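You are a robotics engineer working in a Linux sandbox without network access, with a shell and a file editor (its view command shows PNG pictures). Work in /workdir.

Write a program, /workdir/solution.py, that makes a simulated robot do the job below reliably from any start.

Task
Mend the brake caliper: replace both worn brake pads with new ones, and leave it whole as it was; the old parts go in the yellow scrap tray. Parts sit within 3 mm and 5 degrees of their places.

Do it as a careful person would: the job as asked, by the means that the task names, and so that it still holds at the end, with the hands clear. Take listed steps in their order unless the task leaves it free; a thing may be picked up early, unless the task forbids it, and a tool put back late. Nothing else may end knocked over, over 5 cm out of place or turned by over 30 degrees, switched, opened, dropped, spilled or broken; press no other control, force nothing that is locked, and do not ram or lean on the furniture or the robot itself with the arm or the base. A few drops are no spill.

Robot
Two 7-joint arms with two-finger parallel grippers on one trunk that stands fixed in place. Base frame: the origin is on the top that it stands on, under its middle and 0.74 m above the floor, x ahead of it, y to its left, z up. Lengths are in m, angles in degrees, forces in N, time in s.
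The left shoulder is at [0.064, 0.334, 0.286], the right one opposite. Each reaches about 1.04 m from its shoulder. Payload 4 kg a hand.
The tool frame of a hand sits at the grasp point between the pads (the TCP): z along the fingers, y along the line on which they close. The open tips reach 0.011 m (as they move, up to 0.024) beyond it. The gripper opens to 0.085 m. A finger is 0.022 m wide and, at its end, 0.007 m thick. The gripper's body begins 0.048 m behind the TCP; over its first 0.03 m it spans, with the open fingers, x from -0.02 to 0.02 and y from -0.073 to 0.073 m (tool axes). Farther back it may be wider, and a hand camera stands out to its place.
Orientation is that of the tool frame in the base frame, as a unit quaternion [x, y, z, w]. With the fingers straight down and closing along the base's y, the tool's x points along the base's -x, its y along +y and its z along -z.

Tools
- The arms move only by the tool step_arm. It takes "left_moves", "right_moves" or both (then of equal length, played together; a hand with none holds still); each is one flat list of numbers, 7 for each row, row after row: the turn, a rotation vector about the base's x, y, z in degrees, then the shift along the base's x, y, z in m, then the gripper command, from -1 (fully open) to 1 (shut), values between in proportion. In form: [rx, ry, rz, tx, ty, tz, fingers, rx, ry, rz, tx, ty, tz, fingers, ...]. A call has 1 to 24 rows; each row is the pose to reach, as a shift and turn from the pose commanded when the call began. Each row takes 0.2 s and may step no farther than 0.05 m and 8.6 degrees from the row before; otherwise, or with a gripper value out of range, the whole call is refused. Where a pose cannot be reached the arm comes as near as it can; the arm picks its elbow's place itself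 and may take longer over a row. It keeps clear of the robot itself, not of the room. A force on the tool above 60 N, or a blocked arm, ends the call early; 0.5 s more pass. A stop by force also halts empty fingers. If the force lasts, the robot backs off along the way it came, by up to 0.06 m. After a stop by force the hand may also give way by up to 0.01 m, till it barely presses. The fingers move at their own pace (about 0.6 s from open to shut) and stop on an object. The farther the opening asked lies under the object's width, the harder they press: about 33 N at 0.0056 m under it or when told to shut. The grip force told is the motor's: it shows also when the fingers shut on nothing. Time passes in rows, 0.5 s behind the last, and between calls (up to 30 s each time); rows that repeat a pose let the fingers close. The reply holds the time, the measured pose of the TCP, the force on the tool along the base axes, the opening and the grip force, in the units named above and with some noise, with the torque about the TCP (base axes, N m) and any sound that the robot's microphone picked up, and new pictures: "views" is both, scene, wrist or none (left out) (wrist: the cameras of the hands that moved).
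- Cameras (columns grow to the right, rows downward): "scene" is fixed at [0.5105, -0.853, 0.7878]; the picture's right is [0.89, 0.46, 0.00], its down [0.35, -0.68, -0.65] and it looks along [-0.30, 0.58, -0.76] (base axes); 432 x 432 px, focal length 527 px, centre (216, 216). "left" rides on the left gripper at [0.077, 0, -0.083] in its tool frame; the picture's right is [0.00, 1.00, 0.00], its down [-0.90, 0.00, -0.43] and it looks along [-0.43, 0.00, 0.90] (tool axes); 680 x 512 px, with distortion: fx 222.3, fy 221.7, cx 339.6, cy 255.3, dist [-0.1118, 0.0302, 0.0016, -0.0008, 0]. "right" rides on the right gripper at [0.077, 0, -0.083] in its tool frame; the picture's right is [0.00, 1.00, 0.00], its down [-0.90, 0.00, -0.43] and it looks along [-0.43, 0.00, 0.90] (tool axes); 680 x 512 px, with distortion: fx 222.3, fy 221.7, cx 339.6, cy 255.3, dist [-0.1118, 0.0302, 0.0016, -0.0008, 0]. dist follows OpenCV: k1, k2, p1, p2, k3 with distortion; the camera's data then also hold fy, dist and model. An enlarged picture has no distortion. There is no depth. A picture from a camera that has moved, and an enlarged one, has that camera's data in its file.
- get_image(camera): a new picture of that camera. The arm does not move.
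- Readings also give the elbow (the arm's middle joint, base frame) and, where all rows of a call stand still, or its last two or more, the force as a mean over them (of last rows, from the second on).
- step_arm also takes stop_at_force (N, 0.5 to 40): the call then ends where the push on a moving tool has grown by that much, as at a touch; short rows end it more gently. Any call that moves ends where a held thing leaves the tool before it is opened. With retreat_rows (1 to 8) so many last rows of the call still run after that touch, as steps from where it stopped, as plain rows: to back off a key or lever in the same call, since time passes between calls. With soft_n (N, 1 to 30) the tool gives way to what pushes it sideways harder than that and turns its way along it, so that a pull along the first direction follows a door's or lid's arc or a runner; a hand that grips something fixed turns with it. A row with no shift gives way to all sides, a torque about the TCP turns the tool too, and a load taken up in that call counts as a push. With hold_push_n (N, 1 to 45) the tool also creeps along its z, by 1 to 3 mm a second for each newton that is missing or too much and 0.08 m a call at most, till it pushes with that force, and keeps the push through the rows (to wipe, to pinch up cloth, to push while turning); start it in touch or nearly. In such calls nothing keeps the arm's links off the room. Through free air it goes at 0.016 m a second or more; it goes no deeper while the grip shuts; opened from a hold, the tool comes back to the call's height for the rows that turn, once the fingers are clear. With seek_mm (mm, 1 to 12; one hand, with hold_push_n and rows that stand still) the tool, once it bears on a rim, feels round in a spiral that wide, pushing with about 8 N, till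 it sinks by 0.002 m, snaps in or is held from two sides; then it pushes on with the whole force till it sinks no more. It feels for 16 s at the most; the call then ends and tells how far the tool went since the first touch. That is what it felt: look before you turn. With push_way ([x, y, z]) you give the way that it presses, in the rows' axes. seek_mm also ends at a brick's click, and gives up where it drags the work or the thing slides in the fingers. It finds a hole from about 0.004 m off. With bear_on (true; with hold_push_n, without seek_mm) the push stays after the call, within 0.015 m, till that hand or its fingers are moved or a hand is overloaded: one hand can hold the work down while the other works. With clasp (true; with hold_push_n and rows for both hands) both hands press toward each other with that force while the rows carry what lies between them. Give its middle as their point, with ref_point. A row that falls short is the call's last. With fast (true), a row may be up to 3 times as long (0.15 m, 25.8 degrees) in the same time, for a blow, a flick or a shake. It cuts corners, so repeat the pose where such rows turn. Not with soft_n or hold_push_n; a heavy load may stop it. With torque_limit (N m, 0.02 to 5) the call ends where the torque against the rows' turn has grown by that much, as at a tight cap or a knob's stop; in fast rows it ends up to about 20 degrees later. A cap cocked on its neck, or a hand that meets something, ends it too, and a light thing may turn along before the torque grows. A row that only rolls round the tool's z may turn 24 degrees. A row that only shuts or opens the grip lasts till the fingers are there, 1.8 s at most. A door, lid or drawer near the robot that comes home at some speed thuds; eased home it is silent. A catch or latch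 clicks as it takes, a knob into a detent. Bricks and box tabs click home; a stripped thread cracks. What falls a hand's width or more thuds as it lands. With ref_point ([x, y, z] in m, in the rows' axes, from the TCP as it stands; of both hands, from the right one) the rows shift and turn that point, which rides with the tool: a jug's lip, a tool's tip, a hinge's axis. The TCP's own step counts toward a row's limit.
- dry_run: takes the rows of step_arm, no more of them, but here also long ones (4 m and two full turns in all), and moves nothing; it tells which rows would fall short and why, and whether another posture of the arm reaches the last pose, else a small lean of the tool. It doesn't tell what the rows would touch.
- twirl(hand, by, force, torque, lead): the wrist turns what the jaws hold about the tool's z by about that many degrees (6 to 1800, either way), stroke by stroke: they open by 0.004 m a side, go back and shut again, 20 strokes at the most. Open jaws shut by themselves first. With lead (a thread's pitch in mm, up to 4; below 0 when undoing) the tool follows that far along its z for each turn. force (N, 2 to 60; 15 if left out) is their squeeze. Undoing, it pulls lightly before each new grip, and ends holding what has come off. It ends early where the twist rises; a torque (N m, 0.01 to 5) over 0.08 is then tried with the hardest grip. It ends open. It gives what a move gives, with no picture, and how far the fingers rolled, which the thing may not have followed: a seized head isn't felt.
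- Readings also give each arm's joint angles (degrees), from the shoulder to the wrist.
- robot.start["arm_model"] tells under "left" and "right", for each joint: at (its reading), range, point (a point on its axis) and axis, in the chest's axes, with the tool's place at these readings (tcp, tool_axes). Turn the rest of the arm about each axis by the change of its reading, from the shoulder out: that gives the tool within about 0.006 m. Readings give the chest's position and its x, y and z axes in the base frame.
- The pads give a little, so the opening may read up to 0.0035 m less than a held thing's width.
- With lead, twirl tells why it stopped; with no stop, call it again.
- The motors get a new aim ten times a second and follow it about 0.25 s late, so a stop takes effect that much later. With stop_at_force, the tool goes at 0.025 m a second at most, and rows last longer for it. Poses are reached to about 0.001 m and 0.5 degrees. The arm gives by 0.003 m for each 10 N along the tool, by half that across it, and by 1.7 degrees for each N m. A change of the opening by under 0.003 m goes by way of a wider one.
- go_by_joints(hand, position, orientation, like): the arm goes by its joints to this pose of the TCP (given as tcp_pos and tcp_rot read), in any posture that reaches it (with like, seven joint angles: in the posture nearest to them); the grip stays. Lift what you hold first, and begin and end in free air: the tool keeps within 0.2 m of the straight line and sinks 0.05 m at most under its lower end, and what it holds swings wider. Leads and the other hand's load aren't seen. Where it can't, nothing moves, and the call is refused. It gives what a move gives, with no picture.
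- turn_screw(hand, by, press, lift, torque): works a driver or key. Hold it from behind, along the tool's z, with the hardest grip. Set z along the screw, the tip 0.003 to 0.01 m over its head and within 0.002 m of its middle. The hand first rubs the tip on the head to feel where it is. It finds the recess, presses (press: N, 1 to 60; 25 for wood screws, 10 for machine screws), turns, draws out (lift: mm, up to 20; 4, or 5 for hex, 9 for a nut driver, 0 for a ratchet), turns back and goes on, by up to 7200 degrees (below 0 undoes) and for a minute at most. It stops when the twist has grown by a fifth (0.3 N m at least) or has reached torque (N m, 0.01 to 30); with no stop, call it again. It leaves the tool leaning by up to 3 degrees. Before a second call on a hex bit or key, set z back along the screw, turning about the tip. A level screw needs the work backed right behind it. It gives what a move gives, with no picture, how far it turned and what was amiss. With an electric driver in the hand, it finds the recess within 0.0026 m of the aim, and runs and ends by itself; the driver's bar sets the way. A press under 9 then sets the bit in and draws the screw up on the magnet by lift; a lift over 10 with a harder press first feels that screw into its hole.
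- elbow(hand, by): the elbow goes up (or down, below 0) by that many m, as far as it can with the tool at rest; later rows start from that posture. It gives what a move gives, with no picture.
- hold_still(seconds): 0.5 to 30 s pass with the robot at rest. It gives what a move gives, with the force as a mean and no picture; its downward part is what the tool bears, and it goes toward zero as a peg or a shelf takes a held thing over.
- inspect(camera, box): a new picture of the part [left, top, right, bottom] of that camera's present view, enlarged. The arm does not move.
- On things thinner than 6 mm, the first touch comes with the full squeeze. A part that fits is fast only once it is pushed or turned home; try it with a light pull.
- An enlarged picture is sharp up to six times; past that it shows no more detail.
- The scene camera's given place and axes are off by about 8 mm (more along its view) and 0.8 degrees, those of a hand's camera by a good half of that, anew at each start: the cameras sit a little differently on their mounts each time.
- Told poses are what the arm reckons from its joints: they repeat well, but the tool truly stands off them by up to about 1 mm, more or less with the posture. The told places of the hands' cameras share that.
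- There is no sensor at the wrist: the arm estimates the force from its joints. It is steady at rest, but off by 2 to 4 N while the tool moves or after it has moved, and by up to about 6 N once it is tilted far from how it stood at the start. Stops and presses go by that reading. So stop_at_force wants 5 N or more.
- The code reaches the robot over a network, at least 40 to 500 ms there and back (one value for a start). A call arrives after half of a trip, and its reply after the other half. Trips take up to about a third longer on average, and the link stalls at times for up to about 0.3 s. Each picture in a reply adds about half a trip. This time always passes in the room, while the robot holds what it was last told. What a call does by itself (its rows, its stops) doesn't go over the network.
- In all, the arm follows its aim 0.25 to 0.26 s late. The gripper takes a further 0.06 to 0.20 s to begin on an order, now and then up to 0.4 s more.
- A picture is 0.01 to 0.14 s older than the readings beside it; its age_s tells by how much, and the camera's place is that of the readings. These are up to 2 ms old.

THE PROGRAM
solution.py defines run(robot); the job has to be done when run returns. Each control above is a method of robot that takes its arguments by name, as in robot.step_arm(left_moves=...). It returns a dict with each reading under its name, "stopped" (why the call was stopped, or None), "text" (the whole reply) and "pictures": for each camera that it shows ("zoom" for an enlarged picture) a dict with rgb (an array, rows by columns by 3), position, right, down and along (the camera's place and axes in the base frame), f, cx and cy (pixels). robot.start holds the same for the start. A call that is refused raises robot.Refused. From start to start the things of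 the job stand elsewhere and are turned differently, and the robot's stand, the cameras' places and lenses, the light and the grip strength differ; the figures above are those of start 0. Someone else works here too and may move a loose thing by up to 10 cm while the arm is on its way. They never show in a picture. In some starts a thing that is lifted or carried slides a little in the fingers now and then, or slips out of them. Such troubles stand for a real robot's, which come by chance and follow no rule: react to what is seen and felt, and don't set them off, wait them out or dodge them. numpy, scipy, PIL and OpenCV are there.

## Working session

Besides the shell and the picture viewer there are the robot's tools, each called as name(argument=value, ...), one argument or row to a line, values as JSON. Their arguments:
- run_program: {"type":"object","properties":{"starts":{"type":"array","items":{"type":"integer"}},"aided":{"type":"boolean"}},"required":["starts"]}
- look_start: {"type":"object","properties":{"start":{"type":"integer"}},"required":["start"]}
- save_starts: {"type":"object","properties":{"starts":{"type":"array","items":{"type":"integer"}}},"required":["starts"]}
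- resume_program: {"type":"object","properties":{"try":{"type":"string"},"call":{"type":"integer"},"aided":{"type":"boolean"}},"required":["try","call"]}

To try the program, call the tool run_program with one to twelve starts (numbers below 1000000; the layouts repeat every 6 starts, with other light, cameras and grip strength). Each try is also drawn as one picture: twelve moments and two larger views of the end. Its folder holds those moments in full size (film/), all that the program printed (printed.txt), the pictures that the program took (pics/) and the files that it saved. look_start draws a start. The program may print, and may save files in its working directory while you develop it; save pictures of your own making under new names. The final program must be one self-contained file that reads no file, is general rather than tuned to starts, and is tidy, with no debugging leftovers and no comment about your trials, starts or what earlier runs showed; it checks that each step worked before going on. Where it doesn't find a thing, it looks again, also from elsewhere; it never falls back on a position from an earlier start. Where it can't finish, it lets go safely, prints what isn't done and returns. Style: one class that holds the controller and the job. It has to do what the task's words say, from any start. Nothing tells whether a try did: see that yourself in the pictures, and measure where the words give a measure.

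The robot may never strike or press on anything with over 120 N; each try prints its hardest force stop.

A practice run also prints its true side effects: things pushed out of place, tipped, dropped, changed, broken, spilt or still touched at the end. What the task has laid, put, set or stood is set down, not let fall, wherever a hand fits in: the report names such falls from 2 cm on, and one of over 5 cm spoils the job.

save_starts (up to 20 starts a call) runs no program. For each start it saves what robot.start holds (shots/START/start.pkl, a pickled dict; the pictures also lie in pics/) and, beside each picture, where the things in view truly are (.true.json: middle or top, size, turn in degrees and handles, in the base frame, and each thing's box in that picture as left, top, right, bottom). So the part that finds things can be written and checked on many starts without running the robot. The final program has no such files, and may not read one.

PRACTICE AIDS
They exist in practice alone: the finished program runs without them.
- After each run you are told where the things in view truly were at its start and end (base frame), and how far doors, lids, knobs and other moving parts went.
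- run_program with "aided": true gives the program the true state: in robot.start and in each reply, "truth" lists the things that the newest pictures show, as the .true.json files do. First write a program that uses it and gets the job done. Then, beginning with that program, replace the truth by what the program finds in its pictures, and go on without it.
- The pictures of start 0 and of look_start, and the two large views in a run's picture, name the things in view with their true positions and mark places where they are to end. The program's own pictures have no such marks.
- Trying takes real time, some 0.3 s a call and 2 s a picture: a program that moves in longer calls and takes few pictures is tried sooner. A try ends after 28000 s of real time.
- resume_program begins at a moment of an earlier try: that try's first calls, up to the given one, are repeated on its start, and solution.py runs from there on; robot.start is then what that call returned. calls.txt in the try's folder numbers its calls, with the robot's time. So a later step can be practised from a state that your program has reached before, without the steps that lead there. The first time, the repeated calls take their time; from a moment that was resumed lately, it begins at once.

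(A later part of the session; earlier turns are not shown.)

```bash
cd /workdir && cat src/00_head* src/10_models* src/15_arms*
```

```text
"""Replace both brake pads of the caliper.

The cover is set aside, both pins are drawn back until they rest in the front wall alone, the worn
pads are laid in the scrap tray, the new ones are set in with their linings facing each other, and
pins and cover are pushed home. Every thing is found by fitting a solid model of it to the hand
cameras' pictures, and every move is planned against a model of the arms and the bench.

Lengths are in metres and angles in degrees unless a name or a note says otherwise. A pose is a
4 x 4 matrix in the base frame.
"""
from functools import lru_cache
from itertools import islice, product
from types import SimpleNamespace as Record

import cv2
import numpy as np
from scipy import ndimage
from scipy.optimize import least_squares
from scipy.spatial import ConvexHull
from scipy.spatial.transform import Rotation

MM = 0.001
HANDS = ("left", "right")
UP = np.array([0.0, 0.0, 1.0])


# ---------------------------------------------------------------------------------------- poses

def shift(x=0.0, y=0.0, z=0.0):
    pose = np.eye(4)
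    pose[:3, 3] = x, y, z
    return pose


def turn(axis, degrees):
    i, j = {"x": (1, 2), "y": (2, 0), "z": (0, 1)}[axis]
    cos, sin = np.cos(np.radians(degrees)), np.sin(np.radians(degrees))
    pose = np.eye(4)
    pose[i, i], pose[i, j], pose[j, i], pose[j, j] = cos, -sin, sin, cos
    return pose


def twist(values):
    """The pose for a shift and a rotation vector, six numbers in all."""
    pose = shift(*values[:3])
    pose[:3, :3] = cv2.Rodrigues(np.radians(values[3:6]))[0]
    return pose


def invert(pose):
    inverse = np.eye(4)
    inverse[:3, :3] = pose[:3, :3].T
    inverse[:3, 3] = -pose[:3, :3].T @ pose[:3, 3]
    return inverse


def apply(pose, points):
    return np.asarray(points, float) @ pose[:3, :3].T + pose[:3, 3]


def difference(start, end):
    """Shift and rotation vector, both in base axes, that lead from one pose to another."""
    rotation = Rotation.from_matrix(end[:3, :3] @ start[:3, :3].T)
    return end[:3, 3] - start[:3, 3], rotation.as_rotvec(degrees=True)


def distance(start, end):
    """How far two poses are apart: a length and an angle."""
    return tuple(float(np.linalg.norm(part)) for part in difference(start, end))


def displaced(pose, offset, rotation=(0.0, 0.0, 0.0)):
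    """The pose, shifted and turned about its own origin in base axes."""
    result = twist([0, 0, 0, *rotation]) @ pose
    result[:3, 3] = pose[:3, 3] + offset
    return result


def raised(pose, height):
    return shift(z=height) @ pose


def between(start, end, share):
    offset, rotation = difference(start, end)
    return displaced(start, share * offset, share * rotation)
# --------------------------------------------------------------------------------- solid models

def solid(colour, corners_mm):
    """A convex solid with its face planes, and its edges with the two faces that meet there."""
    corners = np.array(corners_mm, float) * MM
    hull = ConvexHull(corners)
    normals = hull.equations[:, :3]
    edges, faces = [], []
    for face, k in product(range(len(normals)), range(3)):
        other = hull.neighbors[face, k]
        if other > face and normals[face] @ normals[other] < 0.9999:
            edges.append(corners[np.delete(hull.simplices[face], k)])
            faces.append(normals[[face, other]])
    return Record(colour=colour, corners=corners, edges=np.array(edges), faces=np.array(faces),
                  planes=np.unique(hull.equations.round(7), axis=0))


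def block(colour, x, y, z):
    return solid(colour, list(product(x, y, z)))


def rounded(a, b, radius):
    """Outline of the rectangle over the spans a and b, with rounded corners."""
    angles = np.radians([0, 22.5, 45, 67.5, 90])
    return [(a[i] + (2 * i - 1) * radius * (np.cos(t) - 1), b[j] + (2 * j - 1) * radius * (np.sin(t) - 1))
            for i, j, t in product((0, 1), (0, 1), angles)]


def prism(colour, outline_xz, y):
    return solid(colour, [(x, end, z) for (x, z), end in product(outline_xz, y)])


def rod(colour, x, y, z, radius):
    angles = np.radians(np.arange(0, 360, 15))
    return prism(colour, list(zip(x + radius * np.cos(angles), z + radius * np.sin(angles))), y)


def caliper_model():
    """Origin on the bench, x along the slot, pin heads toward -y. Colourless parts only hide others."""
    side = rounded((-48.5, 48.5), (56, 106), 10)
    parts = [block("blue", (-80, 80), (-60, 60), (0, 12.5)),
             prism("red", side, (-30, -12.1)), prism("red", side, (12.1, 30)),
             block("red", (-33.1, 33.1), (-12.1, 12.1), (56, 60)), block(None, (-45, 45), (-14, 20), (12, 56)),
             block(None, (-66, -48), (2, 24), (78, 98)), block(None, (48, 67), (10, 23), (84, 100))]
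    for s in (1, -1):
        end = [(x, z) for x, z in side if x * s > 0] + [(33.1 * s, 56), (33.1 * s, 106)]
        parts += [prism("red", end, (-12.1, 12.1)),
                  rod(None, 0, (30 * s, 39 * s), 72, 21), block(None, (-49, 49), (13 * s, 35 * s), (50, 78)),
                  block("red", (33.3 * s, 36.1 * s), (-14.2, 14.2), (106, 111.8)),
                  block("grey", (30.1 * s, 33.1 * s), (-6.5, 6.5), (103, 104.1))]
    return parts


def pad_model(colour, lining):
    """Origin under the middle of the backing plate, tab up, lining toward -y."""
    return [block(colour, (-32.5, 32.5), (-2, 2), (0, 45.3)), block(colour, (-10.9, 10.9), (-2, 2), (45.3, 59.9)),
            block("dark", (-28.1, 28.1), (-2 - lining, -2), (2, 30.6))]


def cover_model():
    """Origin in the middle of its open underside."""
    levels = [(0, 0), (18, 0), (19.4, 0.6), (20, 2)]
    return [solid("dark", [(x, y, z) for z, inset in levels
                           for x, y in rounded((inset - 39.5, 39.5 - inset), (inset - 18, 18 - inset), 2.2 - inset)])]


def walls(colour, outer, inner, z, y=0.0):
    """Four walls round a rectangle, given by half sizes, with its middle at y."""
    return [wall for s in (1, -1) for wall in (
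        block(colour, (-outer[0], outer[0]), (y + s * inner[1], y + s * outer[1]), z),
        block(colour, (s * inner[0], s * outer[0]), (y - inner[1], y + inner[1]), z))]


def finger_reach(gap):
    """How far the fingertips stand beyond the TCP at an opening; the linkage swings them outward."""
    return np.sqrt(0.0575 ** 2 - (gap / 2 - 0.0057) ** 2) - 0.033


def finger_model(gap):
    """Both fingers as they look, in the tool frame."""
    half, tip = gap / 2 / MM, finger_reach(gap) / MM - 1
    face = [(x, z) for x, z in rounded((-10.95, 10.95), (tip - 37.4, tip), 4.7) if z > tip - 10]
    face += [(-10.95, tip - 37.4), (10.95, tip - 37.4)]
    linkage = [(half + 1, tip - 38), (half + 13, tip - 37), (half + 34, tip - 43), (72, -80), (7, -80)]
    parts = [block(None, (-20, 20), (-40, 40), (-80, -47))]
    for s in (1, -1):
        parts += [prism("dark", face, (s * half, s * (half + 1.6))),
                  prism("grey", face, (s * (half + 1.6), s * (half + 6.6))),
                  block(None, (-8, 8), (s * (half + 7), s * (half + 14)), (tip - 40, tip - 5.5)),
                  solid(None, [(x, s * y, z) for x in (-14, 14) for y, z in linkage])]
    return parts


def pin_model():
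    """Origin where head and shaft meet, head toward -y."""
    return [rod("gold", 0, (-17, 0), 0, 5.85), rod("grey", 0, (0, 55), 0, 2.75)]


def board_model():
    """The board with its two holders for new pads."""
    return [block("pale", (-110, 110), (-140, 140), (8.5, 9)), block(None, (-110, 110), (-140, 140), (0, 8.5)),
            *(wall for y in (-52.3, 37.7) for wall in walls("wood", (37.4, 8.75), (33.45, 4.95), (9, 31), y))]


def tray_model():
    return [block("yellow", (-77, 77), (-92, 92), (0, 4)), *walls("yellow", (85, 100), (77, 92), (0, 40))]


def limb(start, end, radius):
    """A round bar between two points."""
    across = np.linalg.svd([np.subtract(end, start)])[2][1:]
    angles = np.radians(np.arange(0, 360, 22.5))
    ring = 1.01 * radius * np.column_stack([np.cos(angles), np.sin(angles)]) @ across
    return solid(None, np.concatenate([start + ring, end + ring]) / MM)


def corners_of(solids):
    return np.concatenate([part.corners for part in solids])


def middle_of(solids):
    corners = corners_of(solids)
    return (corners.min(axis=0) + corners.max(axis=0)) / 2


def resting(solids, attitude, x=0.0, y=0.0, level=0.0):
    """The pose in which a model, turned to an attitude, rests on a level with its middle over (x, y)."""
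    middle = apply(attitude, middle_of(solids))
    return shift(x - middle[0], y - middle[1], level - apply(attitude, corners_of(solids))[:, 2].min()) @ attitude


def all_round(attitudes, step):
    return [turn("z", yaw) @ attitude for attitude in attitudes for yaw in range(0, 360, step)]
# ----------------------------------------------------------------------------------------- arms

FULL_GAP = 0.085
SHOULDERS = {"left": np.array([0.06, 0.33, 0.286]), "right": np.array([0.06, -0.33, 0.286])}
UPPER_ARM, FOREARM, HAND_LENGTH = 0.4208, 0.3144, 0.3095
CAMERA_MOUNT = shift(0.0767, 0, -0.0829) @ turn("y", -25.5) @ turn("z", 90)
TRUNK = [*(limb(shoulder * [1, 1, 0], shoulder + 0.05 * UP, 0.046) for shoulder in SHOULDERS.values()),
         limb((0, 0, 0), (0, 0, 0.1), 0.047), block(None, (-125, 70), (-30, 30), (85, 135)),
         limb((-0.06, 0, 0.1), (-0.15, 0, 0.8), 0.04)]

# A posture is six angles: those of the arm's joints but the third, which stays at zero so that the
# elbow is upright. They count about the axes z, y, y, z, y, z of the stretched arm.
JOINT_RANGES = np.array([(-165, 165), (-60, 110), (15, 144), (-140, 140), (-114, 114), (-170, 170)])
JOINT_SIGNS = {"left": np.array([-1, 1, 1, 1, 1, 1]), "right": np.array([1, 1, 1, -1, 1, -1])}
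EASY_POSTURE = np.array([0, 20, 100, 0, 45, 0])


def posture_for(side, poses, near=EASY_POSTURE):
    """The posture of an arm for each of the tool's poses, with the wrist turned as in the one given."""
    wrist = poses[..., :3, 3] - HAND_LENGTH * poses[..., :3, 2] - SHOULDERS[side]
    x, y, z = np.moveaxis(wrist, -1, 0)
    bend = np.arccos(np.clip((x * x + y * y + z * z - UPPER_ARM ** 2 - FOREARM ** 2) / (2 * UPPER_ARM * FOREARM), -1, 1))
    swing = np.arctan2(y, x)
    pitch = np.arctan2(np.hypot(x, y), z) - np.arctan2(FOREARM * np.sin(bend), UPPER_ARM + FOREARM * np.cos(bend))
    forearm = Rotation.from_euler("ZY", np.stack([swing, pitch + bend], axis=-1).reshape(-1, 2))
    rest = forearm.inv().as_matrix().reshape(*np.shape(x), 3, 3) @ poses[..., :3, :3]
    angles = np.degrees(np.stack([swing, pitch, bend, np.arctan2(rest[..., 1, 2], rest[..., 0, 2]),
                                  np.arccos(np.clip(rest[..., 2, 2], -1, 1)),
                                  np.arctan2(-rest[..., 2, 1], rest[..., 2, 0])], axis=-1))
    both = np.array([angles, angles * [1, 1, 1, 1, -1, 1] + [0, 0, 0, 180, 0, 180]])
    change = (both - near + 180) % 360 - 180
    strain = np.abs(change[..., 3:5]).sum(axis=-1, keepdims=True)
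    return near + np.where(strain[0] <= strain[1], change[0], change[1])


def pose_in(side, posture):
    """The tool's pose in a posture."""
    pose = shift(*SHOULDERS[side])
    for axis, angle, length in zip("zyyzyz", posture, (0, UPPER_ARM, FOREARM, 0, HAND_LENGTH, 0)):
        pose = pose @ turn(axis, angle) @ shift(z=length)
    return pose @ turn("z", 180)


def joint_reserve(postures):
    """How far the joint nearest to the end of its range is from it."""
    return np.minimum(postures - JOINT_RANGES[:, 0], JOINT_RANGES[:, 1] - postures).min(axis=-1)


def in_steps(poses, stride, angle=8.0):
    """Evenly spaced poses along the line through the given ones, from after the first to the last."""
    lengths = [max(np.divide(distance(a, b), (stride, angle))) + 1e-9 for a, b in zip(poses, poses[1:])]
    marks = np.concatenate([[0], np.cumsum(lengths)])
    stops = np.interp(np.linspace(0, marks[-1], int(np.ceil(marks[-1])) + 1), marks, np.arange(len(poses)))
    return [between(poses[int(stop)], poses[int(stop) + 1], stop % 1) for stop in stops[1:-1]] + [poses[-1]]


def balls_in(spans_mm, radius, margin):
    """Rows of (x, y, z, radius) for balls that fill a box and stand out of it by a margin; all given in mm."""
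    axes = []
    for span in spans_mm:
        room = max(np.ptp(span) / 2 - radius, 0)
        axes.append(np.mean(span) + np.linspace(-room, room, int(np.ceil(1.3 * room / radius)) + 1))
    return np.array(list(product(*axes, [radius + margin]))) * MM


@lru_cache
def hand_balls(opening, gap):
    """The hand at an opening, with the fingers as long as they are when closed to the gap."""
    half, tip = opening / 2 / MM, finger_reach(gap) / MM
    boxes = [((0, 0), (0, 0), (-320, -75), 38, 8), ((0, 0), (0, 0), (-310, -310), 55, 10),
             ((-62, -39), (-18, 18), (-107, -70), 10, 6), ((50, 86), (-14, 14), (-104, -77), 12, 7),
             ((30, 70), (-48, 48), (-160, -135), 14, 8), ((-20, 20), (-38, 38), (-86, -48), 19, 4)]
    for s in (1, -1):
        boxes += [((-11, 11), (s * half, s * (half + 7)), (tip - 37, tip), 3.5, 0.7),
                  ((-8, 8), (s * (half + 2), s * (half + 13.5)), (tip - 44, tip - 6), 5.5, 1),
                  ((-14, 14), (s * (half + 4), s * (half + 34)), (tip - 68, tip - 40), 14, 4),
                  ((-18, 18), (s * (half / 4 + 27), s * (half / 4 + 63)), (-96, -48), 18, 4)]
        boxes += [((x, x), (s * y, s * y), (tip - 0.5, tip - 0.5), 0.5, 0.7)
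                  for x, y in product((-10.5, 10.5), (half + 0.5, half + 6.5))]
    return np.concatenate([balls_in(box[:3], *box[3:]) for box in boxes])


def gauge(obstacles):
    """A function for the gap that balls leave to the bench and to (solid, pose) pairs, at each of some poses."""
    planes = [part.planes @ invert(pose) for part, pose in obstacles]
    firsts, planes = np.cumsum([0, *map(len, planes[:-1])]), np.concatenate(planes)

    def clearance(balls, poses):
        gaps = []
        for pose in poses:
            centres = apply(pose, balls[:, :3])
            outside = np.maximum.reduceat(centres @ planes[:, :3].T + planes[:, 3], firsts, axis=1).min(axis=1)
            gaps.append((np.minimum(outside, centres[:, 2]) - balls[:, 3]).min())
        return np.array(gaps)

    return clearance
```

```bash
cd /workdir && cat src/20_vision* src/30_kinds*
```

```text
# --------------------------------------------------------------------------------------- vision

BENCH_GREEN = np.array([0.75, 1.0, 0.88])
COLOURS = {  # spans of hue, saturation and value
    "green": ((128, 172), (0.12, 0.42), (0.10, 2)),
    "teal": ((177, 204), (0.24, 2), (0.08, 2)),
    "blue": ((204, 240), (0.22, 2), (0.07, 2)),
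    "red": ((-25, 12), (0.28, 2), (0.08, 2)),
    "brown": ((13, 29), (0.24, 0.64), (0.10, 2)),
    "wood": ((25, 42), (0.26, 0.62), (0.10, 2)),
    "yellow": ((34, 58), (0.48, 2), (0.12, 2)),
    "gold": ((34, 75), (0.13, 0.62), (0.20, 2)),
    "pale": (None, (-1, 0.22), (0.34, 2)),
    "grey": (None, (-1, 0.22), (0.10, 2)),
    "dark": (None, (-1, 0.20), (-1, 0.52)),
}


def likeness(rgb, colour):
    """How well colour-balanced pixels match a named colour, from 0 to 1."""
    pixels = np.ascontiguousarray(rgb, np.float32).reshape(-1, 1, 3)
    hue, saturation, value = cv2.cvtColor(pixels, cv2.COLOR_RGB2HSV).reshape(-1, 3).T
    hues, saturations, values = COLOURS[colour]

    def within(x, span, softness):
        return np.clip(np.minimum(x - span[0], span[1] - x) / softness + 0.5, 0, 1)

    score = within(saturation * np.minimum(1, value / 0.2), saturations, 0.06) * within(value, values, 0.06)
    if hues:
        score *= within((hue + 60) % 360 - 60, hues, 5)
    else:
        score *= 1 - likeness(pixels, "green").ravel()
    return score.reshape(rgb.shape[:-1])


def colour_gains(images):
    """Gains for red, green and blue that give the bench its known green in a camera's pictures."""
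    pixels = np.concatenate([cv2.blur(image, (5, 5))[::4, ::4].reshape(-1, 3) for image in images]) / 255
    hue, saturation, value = cv2.cvtColor(np.float32(pixels[None]), cv2.COLOR_RGB2HSV)[0].T
    bench = pixels[(hue > 110) & (hue < 175) & (saturation > 0.14) & (saturation < 0.4) & (value > 0.25)]
    if len(bench) < 200:
        return np.ones(3)
    gains = BENCH_GREEN / np.median(bench / bench[:, 1:2], axis=0)
    return gains / gains.mean()


def make_view(picture, gains, pose, screens=()):
    """A picture with its camera. Screens are the (solid, pose) pairs known to block parts of it."""
    return Record(rgb=np.float32(picture["rgb"] * gains / 255), pose=pose,
                  focal=np.array([picture["f"], picture.get("fy", picture["f"])], float),
                  centre=np.array([picture["cx"], picture["cy"]]) - 0.5,
                  distortion=np.array(picture.get("dist", np.zeros(5)), float), screens=list(screens))


def to_pixels(view, points):
    """Where points, given in the camera's frame, show; far outside the picture if they cannot."""
    x, y = (points[:, :2] / np.maximum(points[:, 2:], 1e-3)).T
    k1, k2, p1, p2, k3 = view.distortion
    r2 = np.minimum(x * x + y * y, 5.0)
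    x, y = np.clip(x, -5, 5), np.clip(y, -5, 5)
    scale = 1 + r2 * (k1 + r2 * (k2 + r2 * k3))
    bent = np.column_stack([x * scale + 2 * p1 * x * y + p2 * (r2 + 2 * x * x),
                            y * scale + 2 * p2 * x * y + p1 * (r2 + 2 * y * y)])
    return bent * view.focal + view.centre


def project(view, points):
    return to_pixels(view, apply(invert(view.pose), np.reshape(points, (-1, 3))))


def to_rays(view, pixels):
    """The rays through pixels in the camera's frame, each with a depth of one."""
    flat = (np.reshape(pixels, (-1, 2)) - view.centre) / view.focal
    if view.distortion.any():
        flat = cv2.undistortPoints(flat[:, None], np.eye(3), view.distortion)[:, 0]
    return np.column_stack([flat, np.ones(len(flat))])


def on_level(view, pixels, height):
    """Where the rays through pixels meet a level plane."""
    rays = to_rays(view, pixels) @ view.pose[:3, :3].T
    return view.pose[:3, 3] + rays * (height - view.pose[2, 3]) / np.minimum(rays[:, 2:], -1e-3)


def in_picture(view, pixels, border=0):
    size = np.array(view.rgb.shape[1::-1])
    return ((pixels >= border) & (pixels <= size - 1 - border)).all(axis=-1)


def sample(image, pixels):
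    """The image at pixels, given as rows by columns by 2."""
    return cv2.remap(image, np.float32(pixels), None, cv2.INTER_LINEAR, borderMode=cv2.BORDER_REPLICATE)


def cast(scene, rays):
    """Depth, index and face normal of the first of the (solid, pose) pairs that each ray meets."""
    depth, index, normal = np.full(len(rays), 9.0), np.full(len(rays), -1), np.zeros((len(rays), 3))
    for number, (part, pose) in enumerate(scene):
        normals = part.planes[:, :3] @ pose[:3, :3].T
        slope = rays @ normals.T + 1e-12
        reach = (normals @ pose[:3, 3] - part.planes[:, 3]) / slope
        entries = np.where(slope < 0, reach, -np.inf)
        entry = entries.max(axis=1)
        hit = (entry > 0) & (entry < depth) & (entry < np.where(slope > 0, reach, np.inf).min(axis=1))
        depth[hit], index[hit], normal[hit] = entry[hit], number, normals[entries[hit].argmax(axis=1)]
    return depth, index, normal


def scene_in_camera(view, solids, pose, others):
    """A model at a pose in the camera's frame, followed by all that may hide it."""
    from_base = invert(view.pose)
    return [(part, pose) for part in solids] + [(part, from_base @ at) for part, at in [*view.screens, *others]]


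def visible_edges(view, solids, pose, others, spacing=5.0):
    """Points on the edges that a model shows from a pose in the camera's frame.

    With each come its pixel, the edge's normal in the picture, and the colours expected behind and
    ahead of it along that normal ("" where any background may show).
    """
    eye = invert(pose)[:3, 3]
    points, ways = [np.zeros((0, 3))], [np.zeros((0, 3))]
    for part in solids:
        facing = np.einsum("efk,ek->ef", part.faces, eye - part.edges[:, 0]) > 0
        sharp = np.einsum("ek,ek->e", part.faces[:, 0], part.faces[:, 1]) < 0.3
        shown = (facing[:, 0] != facing[:, 1]) | (facing[:, 0] & sharp)
        for ends in part.edges[shown] if part.colour else ():
            length = np.linalg.norm(np.subtract(*to_pixels(view, apply(pose, ends))))
            count = min(int(length / spacing + 0.5), 40)
            points.append(ends[0] + np.outer((np.arange(count) + 0.5) / max(count, 1), ends[1] - ends[0]))
            ways.append(np.tile(ends[1] - ends[0], (count, 1)))
    points, ways = np.concatenate(points), np.concatenate(ways)
    pixels = to_pixels(view, apply(pose, points))
    along = to_pixels(view, apply(pose, points + 0.01 * ways)) - pixels
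    normals = along[:, ::-1] * [1, -1] / (np.linalg.norm(along, axis=1, keepdims=True) + 1e-12)
    shown = in_picture(view, pixels, 5)
    points, pixels, normals = points[shown], pixels[shown], normals[shown]
    if not len(points):
        return points, pixels, normals, np.zeros((0, 2), str)

    scene = scene_in_camera(view, solids, pose, others)
    probes = np.concatenate([pixels + step * normals for step in (-0.3, 0.3, -2.5, 2.5)])
    depth, index, face = (x.reshape(4, len(points), *x.shape[1:]) for x in cast(scene, to_rays(view, probes)))
    names = np.array([part.colour or "?" for part, _ in scene] + [""])[index]
    unhidden = depth[:2].min(axis=0) > apply(pose, points)[:, 2] - 1.5 * MM
    step = ((names[0] != names[1]) | (np.abs(depth[0] - depth[1]) > 2 * MM)
            | (np.einsum("nk,nk->n", face[0], face[1]) < 0.3))
    names[(names == "?") & (depth > depth.min(axis=0) + 4 * MM)] = ""
    plain = (names[0] == names[2]) & (names[1] == names[3]) & (names != "?").all(axis=0)
    keep = unhidden & step & plain
    return points[keep], pixels[keep], normals[keep], names[:2, keep].T


def colour_steps(view, pixels, normals, colours, reach):
    """At each pixel along each normal: where exactly a colour step lies there, and how well it suits."""
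    steps = np.arange(-reach - 3, reach + 4)
    line = pixels[:, None] + steps[:, None] * normals[:, None]
    beside = (normals[:, ::-1] * [1, -1])[:, None]
    profile = np.mean([sample(view.rgb, line + k * beside) for k in (-2, -1, 0, 1, 2)], axis=0)
    slope = np.linalg.norm(np.gradient(profile, axis=1), axis=2)
    peak, before, after = slope[:, 3:-3], slope[:, 2:-4], slope[:, 4:-2]
    sides = (profile[:, :-6] + profile[:, 1:-5]) / 2, (profile[:, 5:-1] + profile[:, 6:]) / 2
    suits = np.ones(peak.shape) * np.where(colours[:, :1] == colours[:, 1:], 0.5, 1)
    for side, name in product((0, 1), set(colours.ravel()) - {""}):
        rows = colours[:, side] == name
        if rows.any():
            ends_here = (colours[rows, 1 - side] == "")[:, None]
            beyond = np.where(ends_here, 1 - 0.75 * likeness(sides[1 - side][rows], name), 1)
            suits[rows] *= (0.15 + 0.85 * likeness(sides[side][rows], name)) * beyond
    contrast = np.linalg.norm(sides[0] - sides[1], axis=2)
    strength = np.tanh(contrast / 0.12) * np.tanh(peak / 0.03) * ((peak >= before) & (peak > after) & (contrast > 0.035))
    fine = np.clip(0.5 * (after - before) / np.maximum(2 * peak - before - after, 1e-6), -0.5, 0.5)
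    return steps[3:-3] + fine, suits * strength


def find_edges(view, pixels, normals, colours, reach, slack):
    """Along each normal, the distance to its edge in pixels, and a weight.

    The whole outline is first shifted, within reach, to where it meets the most colour steps. Each
    point then takes the best step within about slack of there.
    """
    offsets, weights = colour_steps(view, pixels, normals, colours, reach)
    near = ndimage.gaussian_filter1d(ndimage.maximum_filter1d(weights, 2 * int(slack) + 1), slack / 2)
    points = np.arange(len(pixels))
    shifts = pixel_grid((-reach, -reach), (reach, reach), 41).reshape(-1, 2)
    shifts = shifts[np.linalg.norm(shifts, axis=1) < reach]
    votes = near[points, np.rint(shifts @ normals.T).astype(int) + reach].mean(axis=1)
    agreed = shifts[(votes * (1 - 0.2 * np.linalg.norm(shifts, axis=1) / reach)).argmax()]
    best = points, (weights * np.exp(-((offsets - (normals @ agreed)[:, None]) / (2.5 * slack)) ** 2)).argmax(axis=1)
    return offsets[best], weights[best]


def fit_edges(sights, spread, reach):
    """The parameters that lay models' edges on the pictures' edges, and the share that then agree.

    A sight is (view, solids, place, others), where place turns the parameters into the model's pose
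    in that camera's frame. Spread is how far each parameter is expected to lie from zero (0 keeps it
    there), and reach how far from the model an edge is first looked for.
    """
    spread = np.array(spread, float)
    free = np.eye(len(spread))[spread > 0] * spread
    scaled, share = np.zeros(len(free)), 0.0
    for narrowing, tolerance in ((1, 0.15), (1, 0.1), (0.7, 0.05), (0.3, 0.03), (0, 0), (0, 0)):
        matches, agreeing = [], []
        for view, solids, place, others in sights:
            pose = place(scaled @ free)
            points, pixels, normals, colours = visible_edges(view, solids, pose, others)
            if len(points) > 5:
                scale = view.focal[0] / np.median(apply(pose, points)[:, 2])
                span, slack = int(np.clip(narrowing * reach * scale, 4, 60)), max(tolerance * reach * scale, 1.0)
                offsets, weights = find_edges(view, pixels, normals, colours, span, slack)
                slack = max(slack, np.percentile(np.abs(offsets) * (weights > 0.1), 75) * narrowing)
                matches.append((view, place, points, pixels + offsets[:, None] * normals, normals, weights, slack))
                agreeing += list((weights > 0.02) & (np.abs(offsets) < max(1.5, 0.45 * MM * scale)))
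        if len(agreeing) < 20:
            return scaled @ free, 0.0

        def misses(values):
            parts = [1.5 * values]
            for view, place, points, targets, normals, weights, slack in matches:
                miss = ((to_pixels(view, apply(place(values @ free), points)) - targets) * normals).sum(axis=1)
                parts.append(np.sign(miss) * np.sqrt(weights * np.log1p((miss / slack) ** 2)))
            return np.concatenate(parts)

        share = float(np.mean(agreeing))
        scaled = least_squares(misses, scaled, max_nfev=12).x
    return scaled @ free, share


def fit_pose(views, solids, pose, spread, reach, others, pivot):
    """Refine a model's pose; spread is given along and about the axes of the pivot, a frame on the model."""
    to_pivot, back = pose @ pivot, invert(pivot)

    def placer(view):
        in_camera = invert(view.pose) @ to_pivot
        return lambda values: in_camera @ twist(values) @ back

    values, share = fit_edges([(view, solids, placer(view), others) for view in views], spread, reach)
    return to_pivot @ twist(values) @ back, share


def pixel_grid(low, high, count):
    return np.stack(np.meshgrid(*np.linspace(low, high, count).T), axis=-1)


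def colour_match(view, solids, pose, others):
    """How well a picture has a model's colours where they should show, from 0 to 1."""
    in_camera = invert(view.pose) @ pose
    outline = to_pixels(view, apply(in_camera, corners_of(solids)))
    outline = np.clip(outline, 0, np.array(view.rgb.shape[1::-1]) - 1)
    pixels = pixel_grid(outline.min(axis=0), outline.max(axis=0), 64)
    index = cast(scene_in_camera(view, solids, in_camera, others), to_rays(view, pixels))[1]
    seen, matches = sample(view.rgb, pixels).reshape(-1, 3), []
    for colour in {part.colour for part in solids} - {None}:
        expected = np.isin(index, [i for i, part in enumerate(solids) if part.colour == colour])
        if expected.sum() > 12:
            matches.append(likeness(seen[expected], colour).mean())
    return float(np.mean(matches)) if matches and np.ptp(outline, axis=0).min() > 10 else 0.0


def blobs(view, colour, level, least_area, others):
    """Points on a level under the unhidden patches of a colour."""
    mask = np.uint8(likeness(cv2.blur(view.rgb, (3, 3)), colour)[::2, ::2] > 0.5)
    rays = to_rays(view, 2.0 * np.column_stack([columns, rows]))
    fall = np.maximum(-rays @ view.pose[2, :3], 1e-3)
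    depth = (view.pose[2, 3] - level) / fall
    masks = [pair for pair in scene_in_camera(view, [], None, others) if pair[0].colour in (None, colour, "grey")]
    mask[rows, columns] = (cast(masks, rays)[1] < 0) & (fall > 0.45 * np.linalg.norm(rays, axis=1))
    count, labels, _, centres = cv2.connectedComponentsWithStats(mask)
    areas = np.bincount(labels[rows, columns], (2 * depth / view.focal[0]) ** 2, count)
    return [on_level(view, 2 * centres[i], level)[0] for i in np.argsort(-areas)[:12] if i and areas[i] > least_area]


def match_templates(view, solids, attitudes, point, level, others):
    """For each attitude, the pose near a point, resting on a level, where a model looks most like the picture.

    The result is a list of (score, pose), the best first.
    """
    middle = middle_of(solids)
    radius = np.linalg.norm(corners_of(solids) - middle, axis=1).max()
    sight = point - view.pose[:3, 3]
    aimed = Record(pose=view.pose.copy(), focal=np.full(2, 27 * np.linalg.norm(sight) / radius),
                   centre=np.zeros(2), distortion=np.zeros(5), screens=view.screens)
    aimed.pose[:3, :3] = Rotation.align_vectors([sight, view.pose[:3, 0]], [UP, (1, 0, 0)], [1e3, 1])[0].as_matrix()
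    rays = to_rays(aimed, pixel_grid((-55, -55), (55, 55), 111))
    pixels = project(view, apply(aimed.pose, rays)).reshape(111, 111, 2)
    blur = max(np.linalg.norm(pixels[55, 55] - pixels[55, 56]) / 3, 0.3)
    patch = sample(cv2.GaussianBlur(view.rgb, (0, 0), blur), pixels)
    hidden = cast(scene_in_camera(aimed, [], None, others), rays)[0] < np.linalg.norm(sight) - radius / 2
    shown = in_picture(view, pixels) & ~hidden.reshape(111, 111)
    maps = {colour: np.float32(np.where(shown, likeness(patch, colour), 0.4))
            for colour in {part.colour for part in solids} - {None}}
    colours = np.array([part.colour for part in solids] + [""])
    template_rays, matches = to_rays(aimed, pixel_grid((-31, -31), (31, 31), 63)), []
    for attitude in attitudes:
        height = apply(resting(solids, attitude, level=level), middle)[2]
        pose = resting(solids, attitude, *on_level(aimed, (0, 0), height)[0, :2], level)
        drawn = colours[cast([(part, invert(aimed.pose) @ pose) for part in solids], template_rays)[1]].reshape(63, 63)
        scores, total = np.zeros((49, 49)), 1e-6
        for colour, seen in maps.items():
            inside = drawn == colour
            around = ndimage.binary_dilation(inside, iterations=4) & ~inside
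            if inside.any():
                template = np.float32(inside / inside.sum() - 0.7 * around / around.sum())
                scores += np.sqrt(inside.sum()) * cv2.matchTemplate(seen, template, cv2.TM_CCORR)
                total += np.sqrt(inside.sum())
        best = np.array(np.unravel_index(scores.argmax(), scores.shape))[::-1] - 24
        matches.append((scores.max() / total, resting(solids, attitude, *on_level(aimed, best, height)[0, :2], level)))
    return sorted(matches, key=lambda match: -match[0])
# ------------------------------------------------------------------------------- kinds of things

LEVEL = np.eye(4)
ALONG_X, ALONG_Y, ALONG_Z = turn("z", 90), LEVEL, turn("x", 90)
FLAT = [turn("x", 90), turn("x", -90)]


def grips(point_mm, closing, width_mm, contacts, cost=0.0):
    """Grips on a point of a thing from all round the line on which the fingers close.

    A contact tells where the point lies on the fingers' faces, in mm aside from their middle and
    back from their tips, and what that adds to the cost.
    """
    width = width_mm * MM
    frames = [shift(*np.multiply(point_mm, MM)) @ closing @ turn("y", lean) @ turn("z", side)
              for lean, side in product(range(0, 360, 5), (0, 180))]
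    return [Record(pose=frame @ shift(aside * MM, 0, depth * MM - finger_reach(width)), cost=cost + extra,
                   width=width, opening=min(width + 0.009, FULL_GAP))
            for frame, (aside, depth, extra) in product(frames, contacts)]


def kind(name, solids, colour, rests=(LEVEL,), holds=()):
    corners = corners_of(solids) / MM
    balls = balls_in(zip(corners.min(axis=0), corners.max(axis=0)), 5, 0) if holds else None
    return Record(name=name, solids=solids, colour=colour, rests=rests, grips=holds, balls=balls)


EDGE_CONTACTS = [(0, 8, 0), (0, 6, 0.3), (0, 4, 0.8), (0, 1.2, 2),
                 (7, 4, 1.5), (-7, 4, 1.5), (10.3, 0.8, 3), (-10.3, 0.8, 3)]
PAD_GRIPS = (grips((0, 0, 55), ALONG_X, 22, EDGE_CONTACTS) + grips((0, 0, 32), ALONG_X, 65, EDGE_CONTACTS, 1))
for each in PAD_GRIPS:  # a pad that the hand's camera sees edge on is hard to measure
    each.cost += 20 * max(0.04 - abs((each.pose @ CAMERA_MOUNT)[1, 3]), 0)
COVER_CONTACTS = [(0, 7, 0), (0, 3, 0.4), (0, -1, 1), (7, 3, 1.2), (-7, 3, 1.2)]
COVER_GRIPS = grips((0, 0, 10), ALONG_Y, 36, COVER_CONTACTS) + grips((0, 0, 10), ALONG_X, 79, COVER_CONTACTS, 1)
PIN_GRIPS = [grip for roll, (y, cost) in product((0, 15, -15, 30, -30), ((-9, 0), (-13, 0.1), (-17, 0.6), (-3, 0.3)))
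             for grip in grips((0, y, 0), turn("y", roll) @ ALONG_X, 11.4, [(0, 5, 0), (0, 3, 0.4)], cost + abs(roll) / 20)]

CALIPER = kind("caliper", caliper_model(), "red")
BOARD = kind("pad board", board_model(), "wood")
TRAY = kind("scrap tray", tray_model(), "yellow")
COVER = kind("cover", cover_model(), "dark", [LEVEL, turn("x", 180), *FLAT, turn("y", 90), turn("y", -90)], COVER_GRIPS)
PIN = kind("pin", pin_model(), "gold", [LEVEL], PIN_GRIPS)
WORN_PAD = kind("worn pad", pad_model("brown", 1), "brown", [*FLAT, LEVEL], PAD_GRIPS)
NEW_PAD = kind("new pad", pad_model("teal", 5), "teal", [*FLAT, LEVEL], PAD_GRIPS)

COVER_SEAT = shift(z=0.106)
PIN_SEATS = [shift(x, -0.030, 0.098) for x in (-0.021, 0.021)]
PAD_SEATS = [turn("z", yaw) @ shift(0, 0.00925, 0.060) for yaw in (0, 180)]
HOLDER_SEATS = [shift(0, y, 0.009) for y in (-0.0502, 0.0398)]
PIN_TRAVEL = 0.039  # frees both pads and leaves the pin resting in the front wall


def drawn_out(seat, length):
    """The place of a pin that is drawn out of its seat. Once it is clear of the pads it sags in the wall."""
    return seat @ shift(y=0.008) @ turn("x", np.interp(length, (0.012, 0.036), (0, 4.2))) @ shift(y=-0.008 - length)
```

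```bash
cd /workdir && sed -n 1,290p src/40_job.py
```

```text
# -------------------------------------------------------------------------------------- the job

LOOKOUTS = {side: shift(0.36, y, 0.47) @ turn("x", 180) for side, y in zip(HANDS, (0.25, -0.25))}
STAND_OFF = shift(z=-0.035)
LIFT = 0.07
ATTEMPTS = 12
GOOD_FIT = 0.25
CELL, CELLS = 0.01, 280
HAND_OUTLINE = np.array([(0.085, 0, -0.09, 1), (-0.06, 0, -0.09, 1), (0, 0.06, -0.07, 1), (0, -0.06, -0.07, 1),
                         (0.05, 0, -0.15, 1), (0, 0, -0.2, 1), (0, 0, -0.26, 1), (0, 0, -0.33, 1)])


def cell_of(points):
    """Indices into the maps of the bench."""
    return tuple(np.clip(np.rint(points[..., axis] / CELL).astype(int) + CELLS // 2, 0, CELLS - 1) for axis in (0, 1))


def pose_of(item):
    """A thing's or a hand's pose. Each has its place on a base: another thing, a hand, or None for the bench."""
    return LEVEL if item is None else pose_of(item.base) @ item.place


def rebase(thing, base):
    thing.base, thing.place = base, invert(pose_of(base)) @ pose_of(thing)


def is_near(pose, other, length, angle):
    return all(np.less(distance(pose, other), (length, angle)))


class CaliperJob:
    """The controller and the job. A step that cannot be done raises RuntimeError."""

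    def __init__(self, robot):
        self.robot = robot
        self.hands = [Record(side=side, base=None, opening=FULL_GAP, mount=CAMERA_MOUNT, gains=np.ones(3),
                             lens=robot.start["pictures"][side]) for side in HANDS]
        self.note(robot.start)
        self.active = self.hands[0]
        self.bench = np.zeros((CELLS, CELLS), bool)
        self.unseen_below = np.full((CELLS, CELLS), 0.3)
        self.things = []
        self.caliper, self.board, self.tray = self.add(CALIPER), self.add(BOARD), self.add(TRAY)
        self.cover = self.add(COVER, self.caliper, COVER_SEAT)
        self.pins = [self.add(PIN, self.caliper, seat) for seat in PIN_SEATS]
        self.worn_pads = [self.add(WORN_PAD, self.caliper, seat) for seat in PAD_SEATS]
        self.new_pads = [self.add(NEW_PAD, self.board, seat) for seat in HOLDER_SEATS]

    def add(self, its_kind, base=None, place=None):
        self.things.append(Record(kind=its_kind, base=base, place=place, grip=None))
        return self.things[-1]

    # ------------------------------------------------------------------------------------ steps

    def steps(self):
        yield "find the caliper, the new pads and the scrap tray", self.survey, ()
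        yield "take the cover off", self.remove_cover, ()
        for which, pin, seat in zip(("first", "second"), self.pins, PIN_SEATS):
            yield f"draw the {which} pin", self.slide_pin, (pin, seat, PIN_TRAVEL)
        for which, pad in zip(("first", "second"), self.worn_pads):
            yield f"lay the {which} worn pad in the scrap tray", self.scrap_pad, (pad,)
        for which, pad, seat in zip(("first", "second"), self.new_pads, PAD_SEATS):
            yield f"set the {which} new pad in", self.fit_pad, (pad, seat)
        for which, pin, seat in zip(("first", "second"), self.pins, PIN_SEATS):
            yield f"push the {which} pin home", self.slide_pin, (pin, seat, 0.0)
        yield "put the cover back on", self.fit_cover, ()

    def run(self):
        steps = list(self.steps())
        try:
            while steps:
                steps[0][1](*steps[0][2])
                steps.pop(0)
        except (RuntimeError, self.robot.Refused) as problem:
            print(f"Stopped: {problem}. Not done: {'; '.join(step[0] for step in steps)}.")
        self.park(self.active)

    def survey(self):
        for hand in sorted(self.hands, key=lambda each: abs(each.place[1, 3])):
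            self.park(hand)
        for hand in self.hands:
            self.calibrate(hand)
        for thing in (self.caliper, self.board, self.tray):
            self.locate(thing)
        self.map_bench()
        self.active = min(self.hands, key=lambda each: distance(each.place, self.caliper.place)[0])

    def remove_cover(self):
        self.bring(self.cover, lambda: [self.bench_site(self.cover, [LEVEL]), self.bench_site(self.cover, COVER.rests)],
                   lambda: apply(pose_of(self.cover), middle_of(COVER.solids))[2] < 0.05)

    def fit_cover(self):
        seats = [COVER_SEAT, COVER_SEAT @ turn("z", 180)]
        on_caliper = Record(base=self.caliper, places=seats, costs=0.0, depth=0.008)
        self.bring(self.cover, lambda: [on_caliper, self.bench_site(self.cover, [LEVEL])],
                   lambda: self.is_seated(self.cover, seats))

    def scrap_pad(self, pad):
        def in_tray():
            corners = apply(invert(pose_of(self.tray)) @ pose_of(pad), corners_of(pad.kind.solids))
            return (np.abs(corners) < (0.082, 0.097, 0.07)).all() and corners[:, 2].min() < 0.02

        places, costs = [], []
        for tilt, y, yaw in product((90, -90, 60, -60, 45, -45, 30, -30), (-0.04, 0.04), range(0, 360, 30)):
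            places.append(resting(pad.kind.solids, turn("z", yaw) @ turn("x", tilt), 0, y, 0.004))
            costs.append(max(60 - abs(tilt), 0) / 4)
        site = Record(base=self.tray, places=places, costs=costs, depth=0)
        self.bring(pad, lambda: [site, self.bench_site(pad, FLAT)], in_tray)

    def fit_pad(self, pad, seat):
        in_caliper = Record(base=self.caliper, places=[seat], costs=0.0, depth=0.054)
        self.bring(pad, lambda: [in_caliper], lambda: self.is_seated(pad, [seat]))

    def is_seated(self, thing, seats):
        return thing.base is self.caliper and any(is_near(thing.place, seat, 0.002, 3.5) for seat in seats)

    def slide_pin(self, pin, seat, drawn):
        """Slide a pin along its bore until its head stands off the wall by the length given."""
        for _ in range(ATTEMPTS):
            if abs(seat[1, 3] - drawn - pin.place[1, 3]) < 0.002:
                return
            hand, grip, stop = self.plan_stroke(pin, seat, drawn)
            if self.grasp(hand, pin, grip):
                held = invert(pose_of(pin)) @ hand.place
                on_axis = pose_of(self.caliper) @ seat
                self.push(hand, on_axis @ shift(y=pin.place[1, 3] - seat[1, 3]) @ held, 15, 0.002)
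                self.push(hand, on_axis @ shift(y=-stop if stop else 0.003) @ held, 20, 0.002)
                pin.place = drawn_out(seat, max(-(invert(on_axis) @ hand.place @ invert(held))[1, 3], 0))
                self.let_go(hand, grip)
                self.track(hand, pin)
        raise RuntimeError("a pin does not slide as far as it should")

    # --------------------------------------------------------------------------------- handling

    def bring(self, thing, sites, has_arrived):
        """Take a thing to the first of the sites, by way of later ones where the grip has to change."""
        for _ in range(ATTEMPTS):
            if not thing.grip and has_arrived():
                return
            leg = self.route(thing, pose_of(thing), sites(), thing.grip)
            if leg is None:
                raise RuntimeError(f"no grip and way were found for the {thing.kind.name}")
            if thing.grip:
                self.put_down(leg.hand, thing, leg.site, leg.place)
            elif self.grasp(leg.hand, thing, leg.grip):
                self.lift(leg.hand, thing, leg.grip)
            if thing.grip and not self.is_held(thing):
                self.recover(thing)
        raise RuntimeError(f"the {thing.kind.name} does not get to its place")

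    def grasp(self, hand, thing, grip):
        """Close the fingers on a thing. Tells whether they have it."""
        self.activate(hand)
        hand.opening = min(hand.opening, grip.opening)
        self.travel(hand, pose_of(thing) @ grip.pose @ STAND_OFF)
        self.set_fingers(hand, grip.opening)
        if not self.track(hand, thing):
            return False
        goal = pose_of(thing) @ grip.pose
        self.move(hand, [goal @ shift(z=-0.02)], 0.01, rest=2)
        if not self.track(hand, thing):
            return False
        goal = pose_of(thing) @ grip.pose
        self.push(hand, goal, 10, 0.004)
        if is_near(hand.place, goal, 0.003, 2):
            self.set_fingers(hand, 0.0)
            if abs(hand.gap - grip.width) < 0.004:
                return True
        self.let_go(hand, grip)
        return False

    def lift(self, hand, thing, grip):
        rebase(thing, hand)
        thing.grip = grip
        goal = raised(hand.place, LIFT)
        self.push(hand, goal, 30, 0.005)
        if self.is_held(thing):
            self.refine(self.close_up(hand, thing), thing)

    def put_down(self, hand, thing, site, place):
        def tool_at(height):
            return raised(pose_of(site.base) @ place, height) @ invert(thing.place)

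        self.travel(hand, tool_at(LIFT))
        if not self.is_held(thing):
            return
        view = self.close_up(hand, thing, site.base)
        self.refine(view, thing)
        if site.base and not self.refine(view, site.base):
            self.locate(site.base)
            return
        if site.depth:
            for _ in range(4):
                self.move(hand, [tool_at(site.depth)], 0.01, rest=3)
                view = self.close_up(hand, thing)
                self.refine(view, thing)
                self.refine(view, site.base)
                if is_near(pose_of(thing), raised(pose_of(site.base) @ place, site.depth), 0.0004, 0.5):
                    break
            self.push(hand, tool_at(site.depth - 0.012), 7, 0.001)
            self.push(hand, tool_at(-0.003), 10, 0.002)
        else:
            self.move(hand, [tool_at(0.025)], 0.015)
            self.push(hand, tool_at(-0.002), 6, 0.002)
        if self.is_held(thing):
            grip, thing.grip = thing.grip, None
            rebase(thing, site.base)
            if site.depth and is_near(thing.place, place, 0.008, 6):
                thing.place = place
            self.let_go(hand, grip)
            self.track(hand, thing)

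    def let_go(self, hand, grip):
        self.set_fingers(hand, grip.opening)
        self.move(hand, [hand.place @ STAND_OFF], 0.012, rest=1)

    @staticmethod
    def is_held(thing):
        return thing.base.gap > thing.grip.width / 2

    def recover(self, thing):
        """Find a thing that has slipped out of the fingers."""
        self.set_fingers(thing.base, thing.grip.opening)
        thing.grip = None
        rebase(thing, None)
        self.locate(thing)

    # --------------------------------------------------------------------------------- planning

    def route(self, thing, start, sites, grip=None):
        """The first leg of a way to the first site. Later sites are stopovers that lead on to earlier ones."""
        for rank, site in enumerate(sites):
            for leg in islice(self.legs(thing, start, site, grip), 6):
                if rank == 0 or self.route(thing, pose_of(site.base) @ leg.place, sites[:rank]):
                    return leg
        return None

    def legs(self, thing, start, site, grip):
        """Ways to take a thing from a pose to a site, the best first and one for each of its places."""
        hands, choices = self.hands, thing.kind.grips
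        if grip:
            hands, choices = [thing.base], [Record(**{**vars(grip), "pose": invert(thing.place)})]
        poses = np.array([choice.pose for choice in choices])
        goals = pose_of(site.base) @ np.reshape(site.places, (-1, 4, 4))
        costs = np.full((len(hands), len(goals), len(choices)), np.inf)
        for hand, table in zip(hands, costs):
            first = np.zeros(1) if grip else self.effort(hand, start @ poses) + [choice.cost for choice in choices]
            usable = np.isfinite(first)
            if usable.any() and len(goals):
                table[:, usable] = (first[usable] + self.effort(hand, goals[:, None] @ poses[usable])
                                    + np.reshape(site.costs, (-1, 1)))
        own = [(part, start) for part in thing.kind.solids]
        at_start = [gauge(self.obstacles(hand, thing) + own) for hand in hands]
        at_goal = [gauge(self.obstacles(hand, thing)) for hand in hands]
        can_take = lru_cache(None)(lambda h, c: bool(grip) or self.has_room(at_start[h], hands[h], choices[c], start))
        is_free = lru_cache(None)(lambda p: site.depth or at_goal[0](thing.kind.balls, [raised(goals[p], 0.004)]) > 0)
        taken, slack = set(), 0.003 if grip else 0.0005
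        for index in np.argsort(costs, axis=None)[:np.isfinite(costs).sum()]:
            h, p, c = np.unravel_index(index, costs.shape)
            if (p not in taken and is_free(p) and can_take(h, c)
                    and self.has_room(at_goal[h], hands[h], choices[c], goals[p], slack)):
                taken.add(p)
                yield Record(hand=hands[h], grip=choices[c], site=site, place=site.places[p])

    @staticmethod
    def has_room(clearance, hand, grip, pose, slack=0.0):
        """Whether a hand can come to a grip on a thing at a pose, and lift it from there."""
        tool = pose @ grip.pose
        balls = hand_balls(grip.opening, grip.width)
        if clearance(balls, [tool]) < -slack:
            return False
        way = [tool, tool @ between(LEVEL, STAND_OFF, 0.4), tool @ STAND_OFF, raised(tool, LIFT / 3), raised(tool, LIFT)]
        postures = posture_for(hand.side, np.array(way), posture_for(hand.side, tool))
        return joint_reserve(postures).min() > 0 and clearance(balls, way[1:]).min() > -slack

    def plan_stroke(self, pin, seat, drawn):
        """The hand and grip that slide a pin farthest toward its goal, and how far out the pin then stands."""
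        on_axis, now = pose_of(self.caliper) @ seat, seat[1, 3] - pin.place[1, 3]
        poses = np.array([grip.pose for grip in PIN.grips])
        gauges = [gauge(self.obstacles(hand, pin)) for hand in self.hands]
        for stop in np.linspace(drawn, now, 5)[:-1]:
            way = np.array([on_axis @ shift(y=-out) for out in np.linspace(now, stop, 3)])
            costs = np.array([self.effort(hand, way[:, None] @ poses).max(axis=0) for hand in self.hands])
            costs += [grip.cost for grip in PIN.grips]
            for index in np.argsort(costs, axis=None)[:np.isfinite(costs).sum()]:
                h, g = np.unravel_index(index, costs.shape)
                if all(self.has_room(gauges[h], self.hands[h], PIN.grips[g], pose, -0.001) for pose in way):
                    return self.hands[h], PIN.grips[g], stop
        raise RuntimeError("no hand has room to slide a pin")
```

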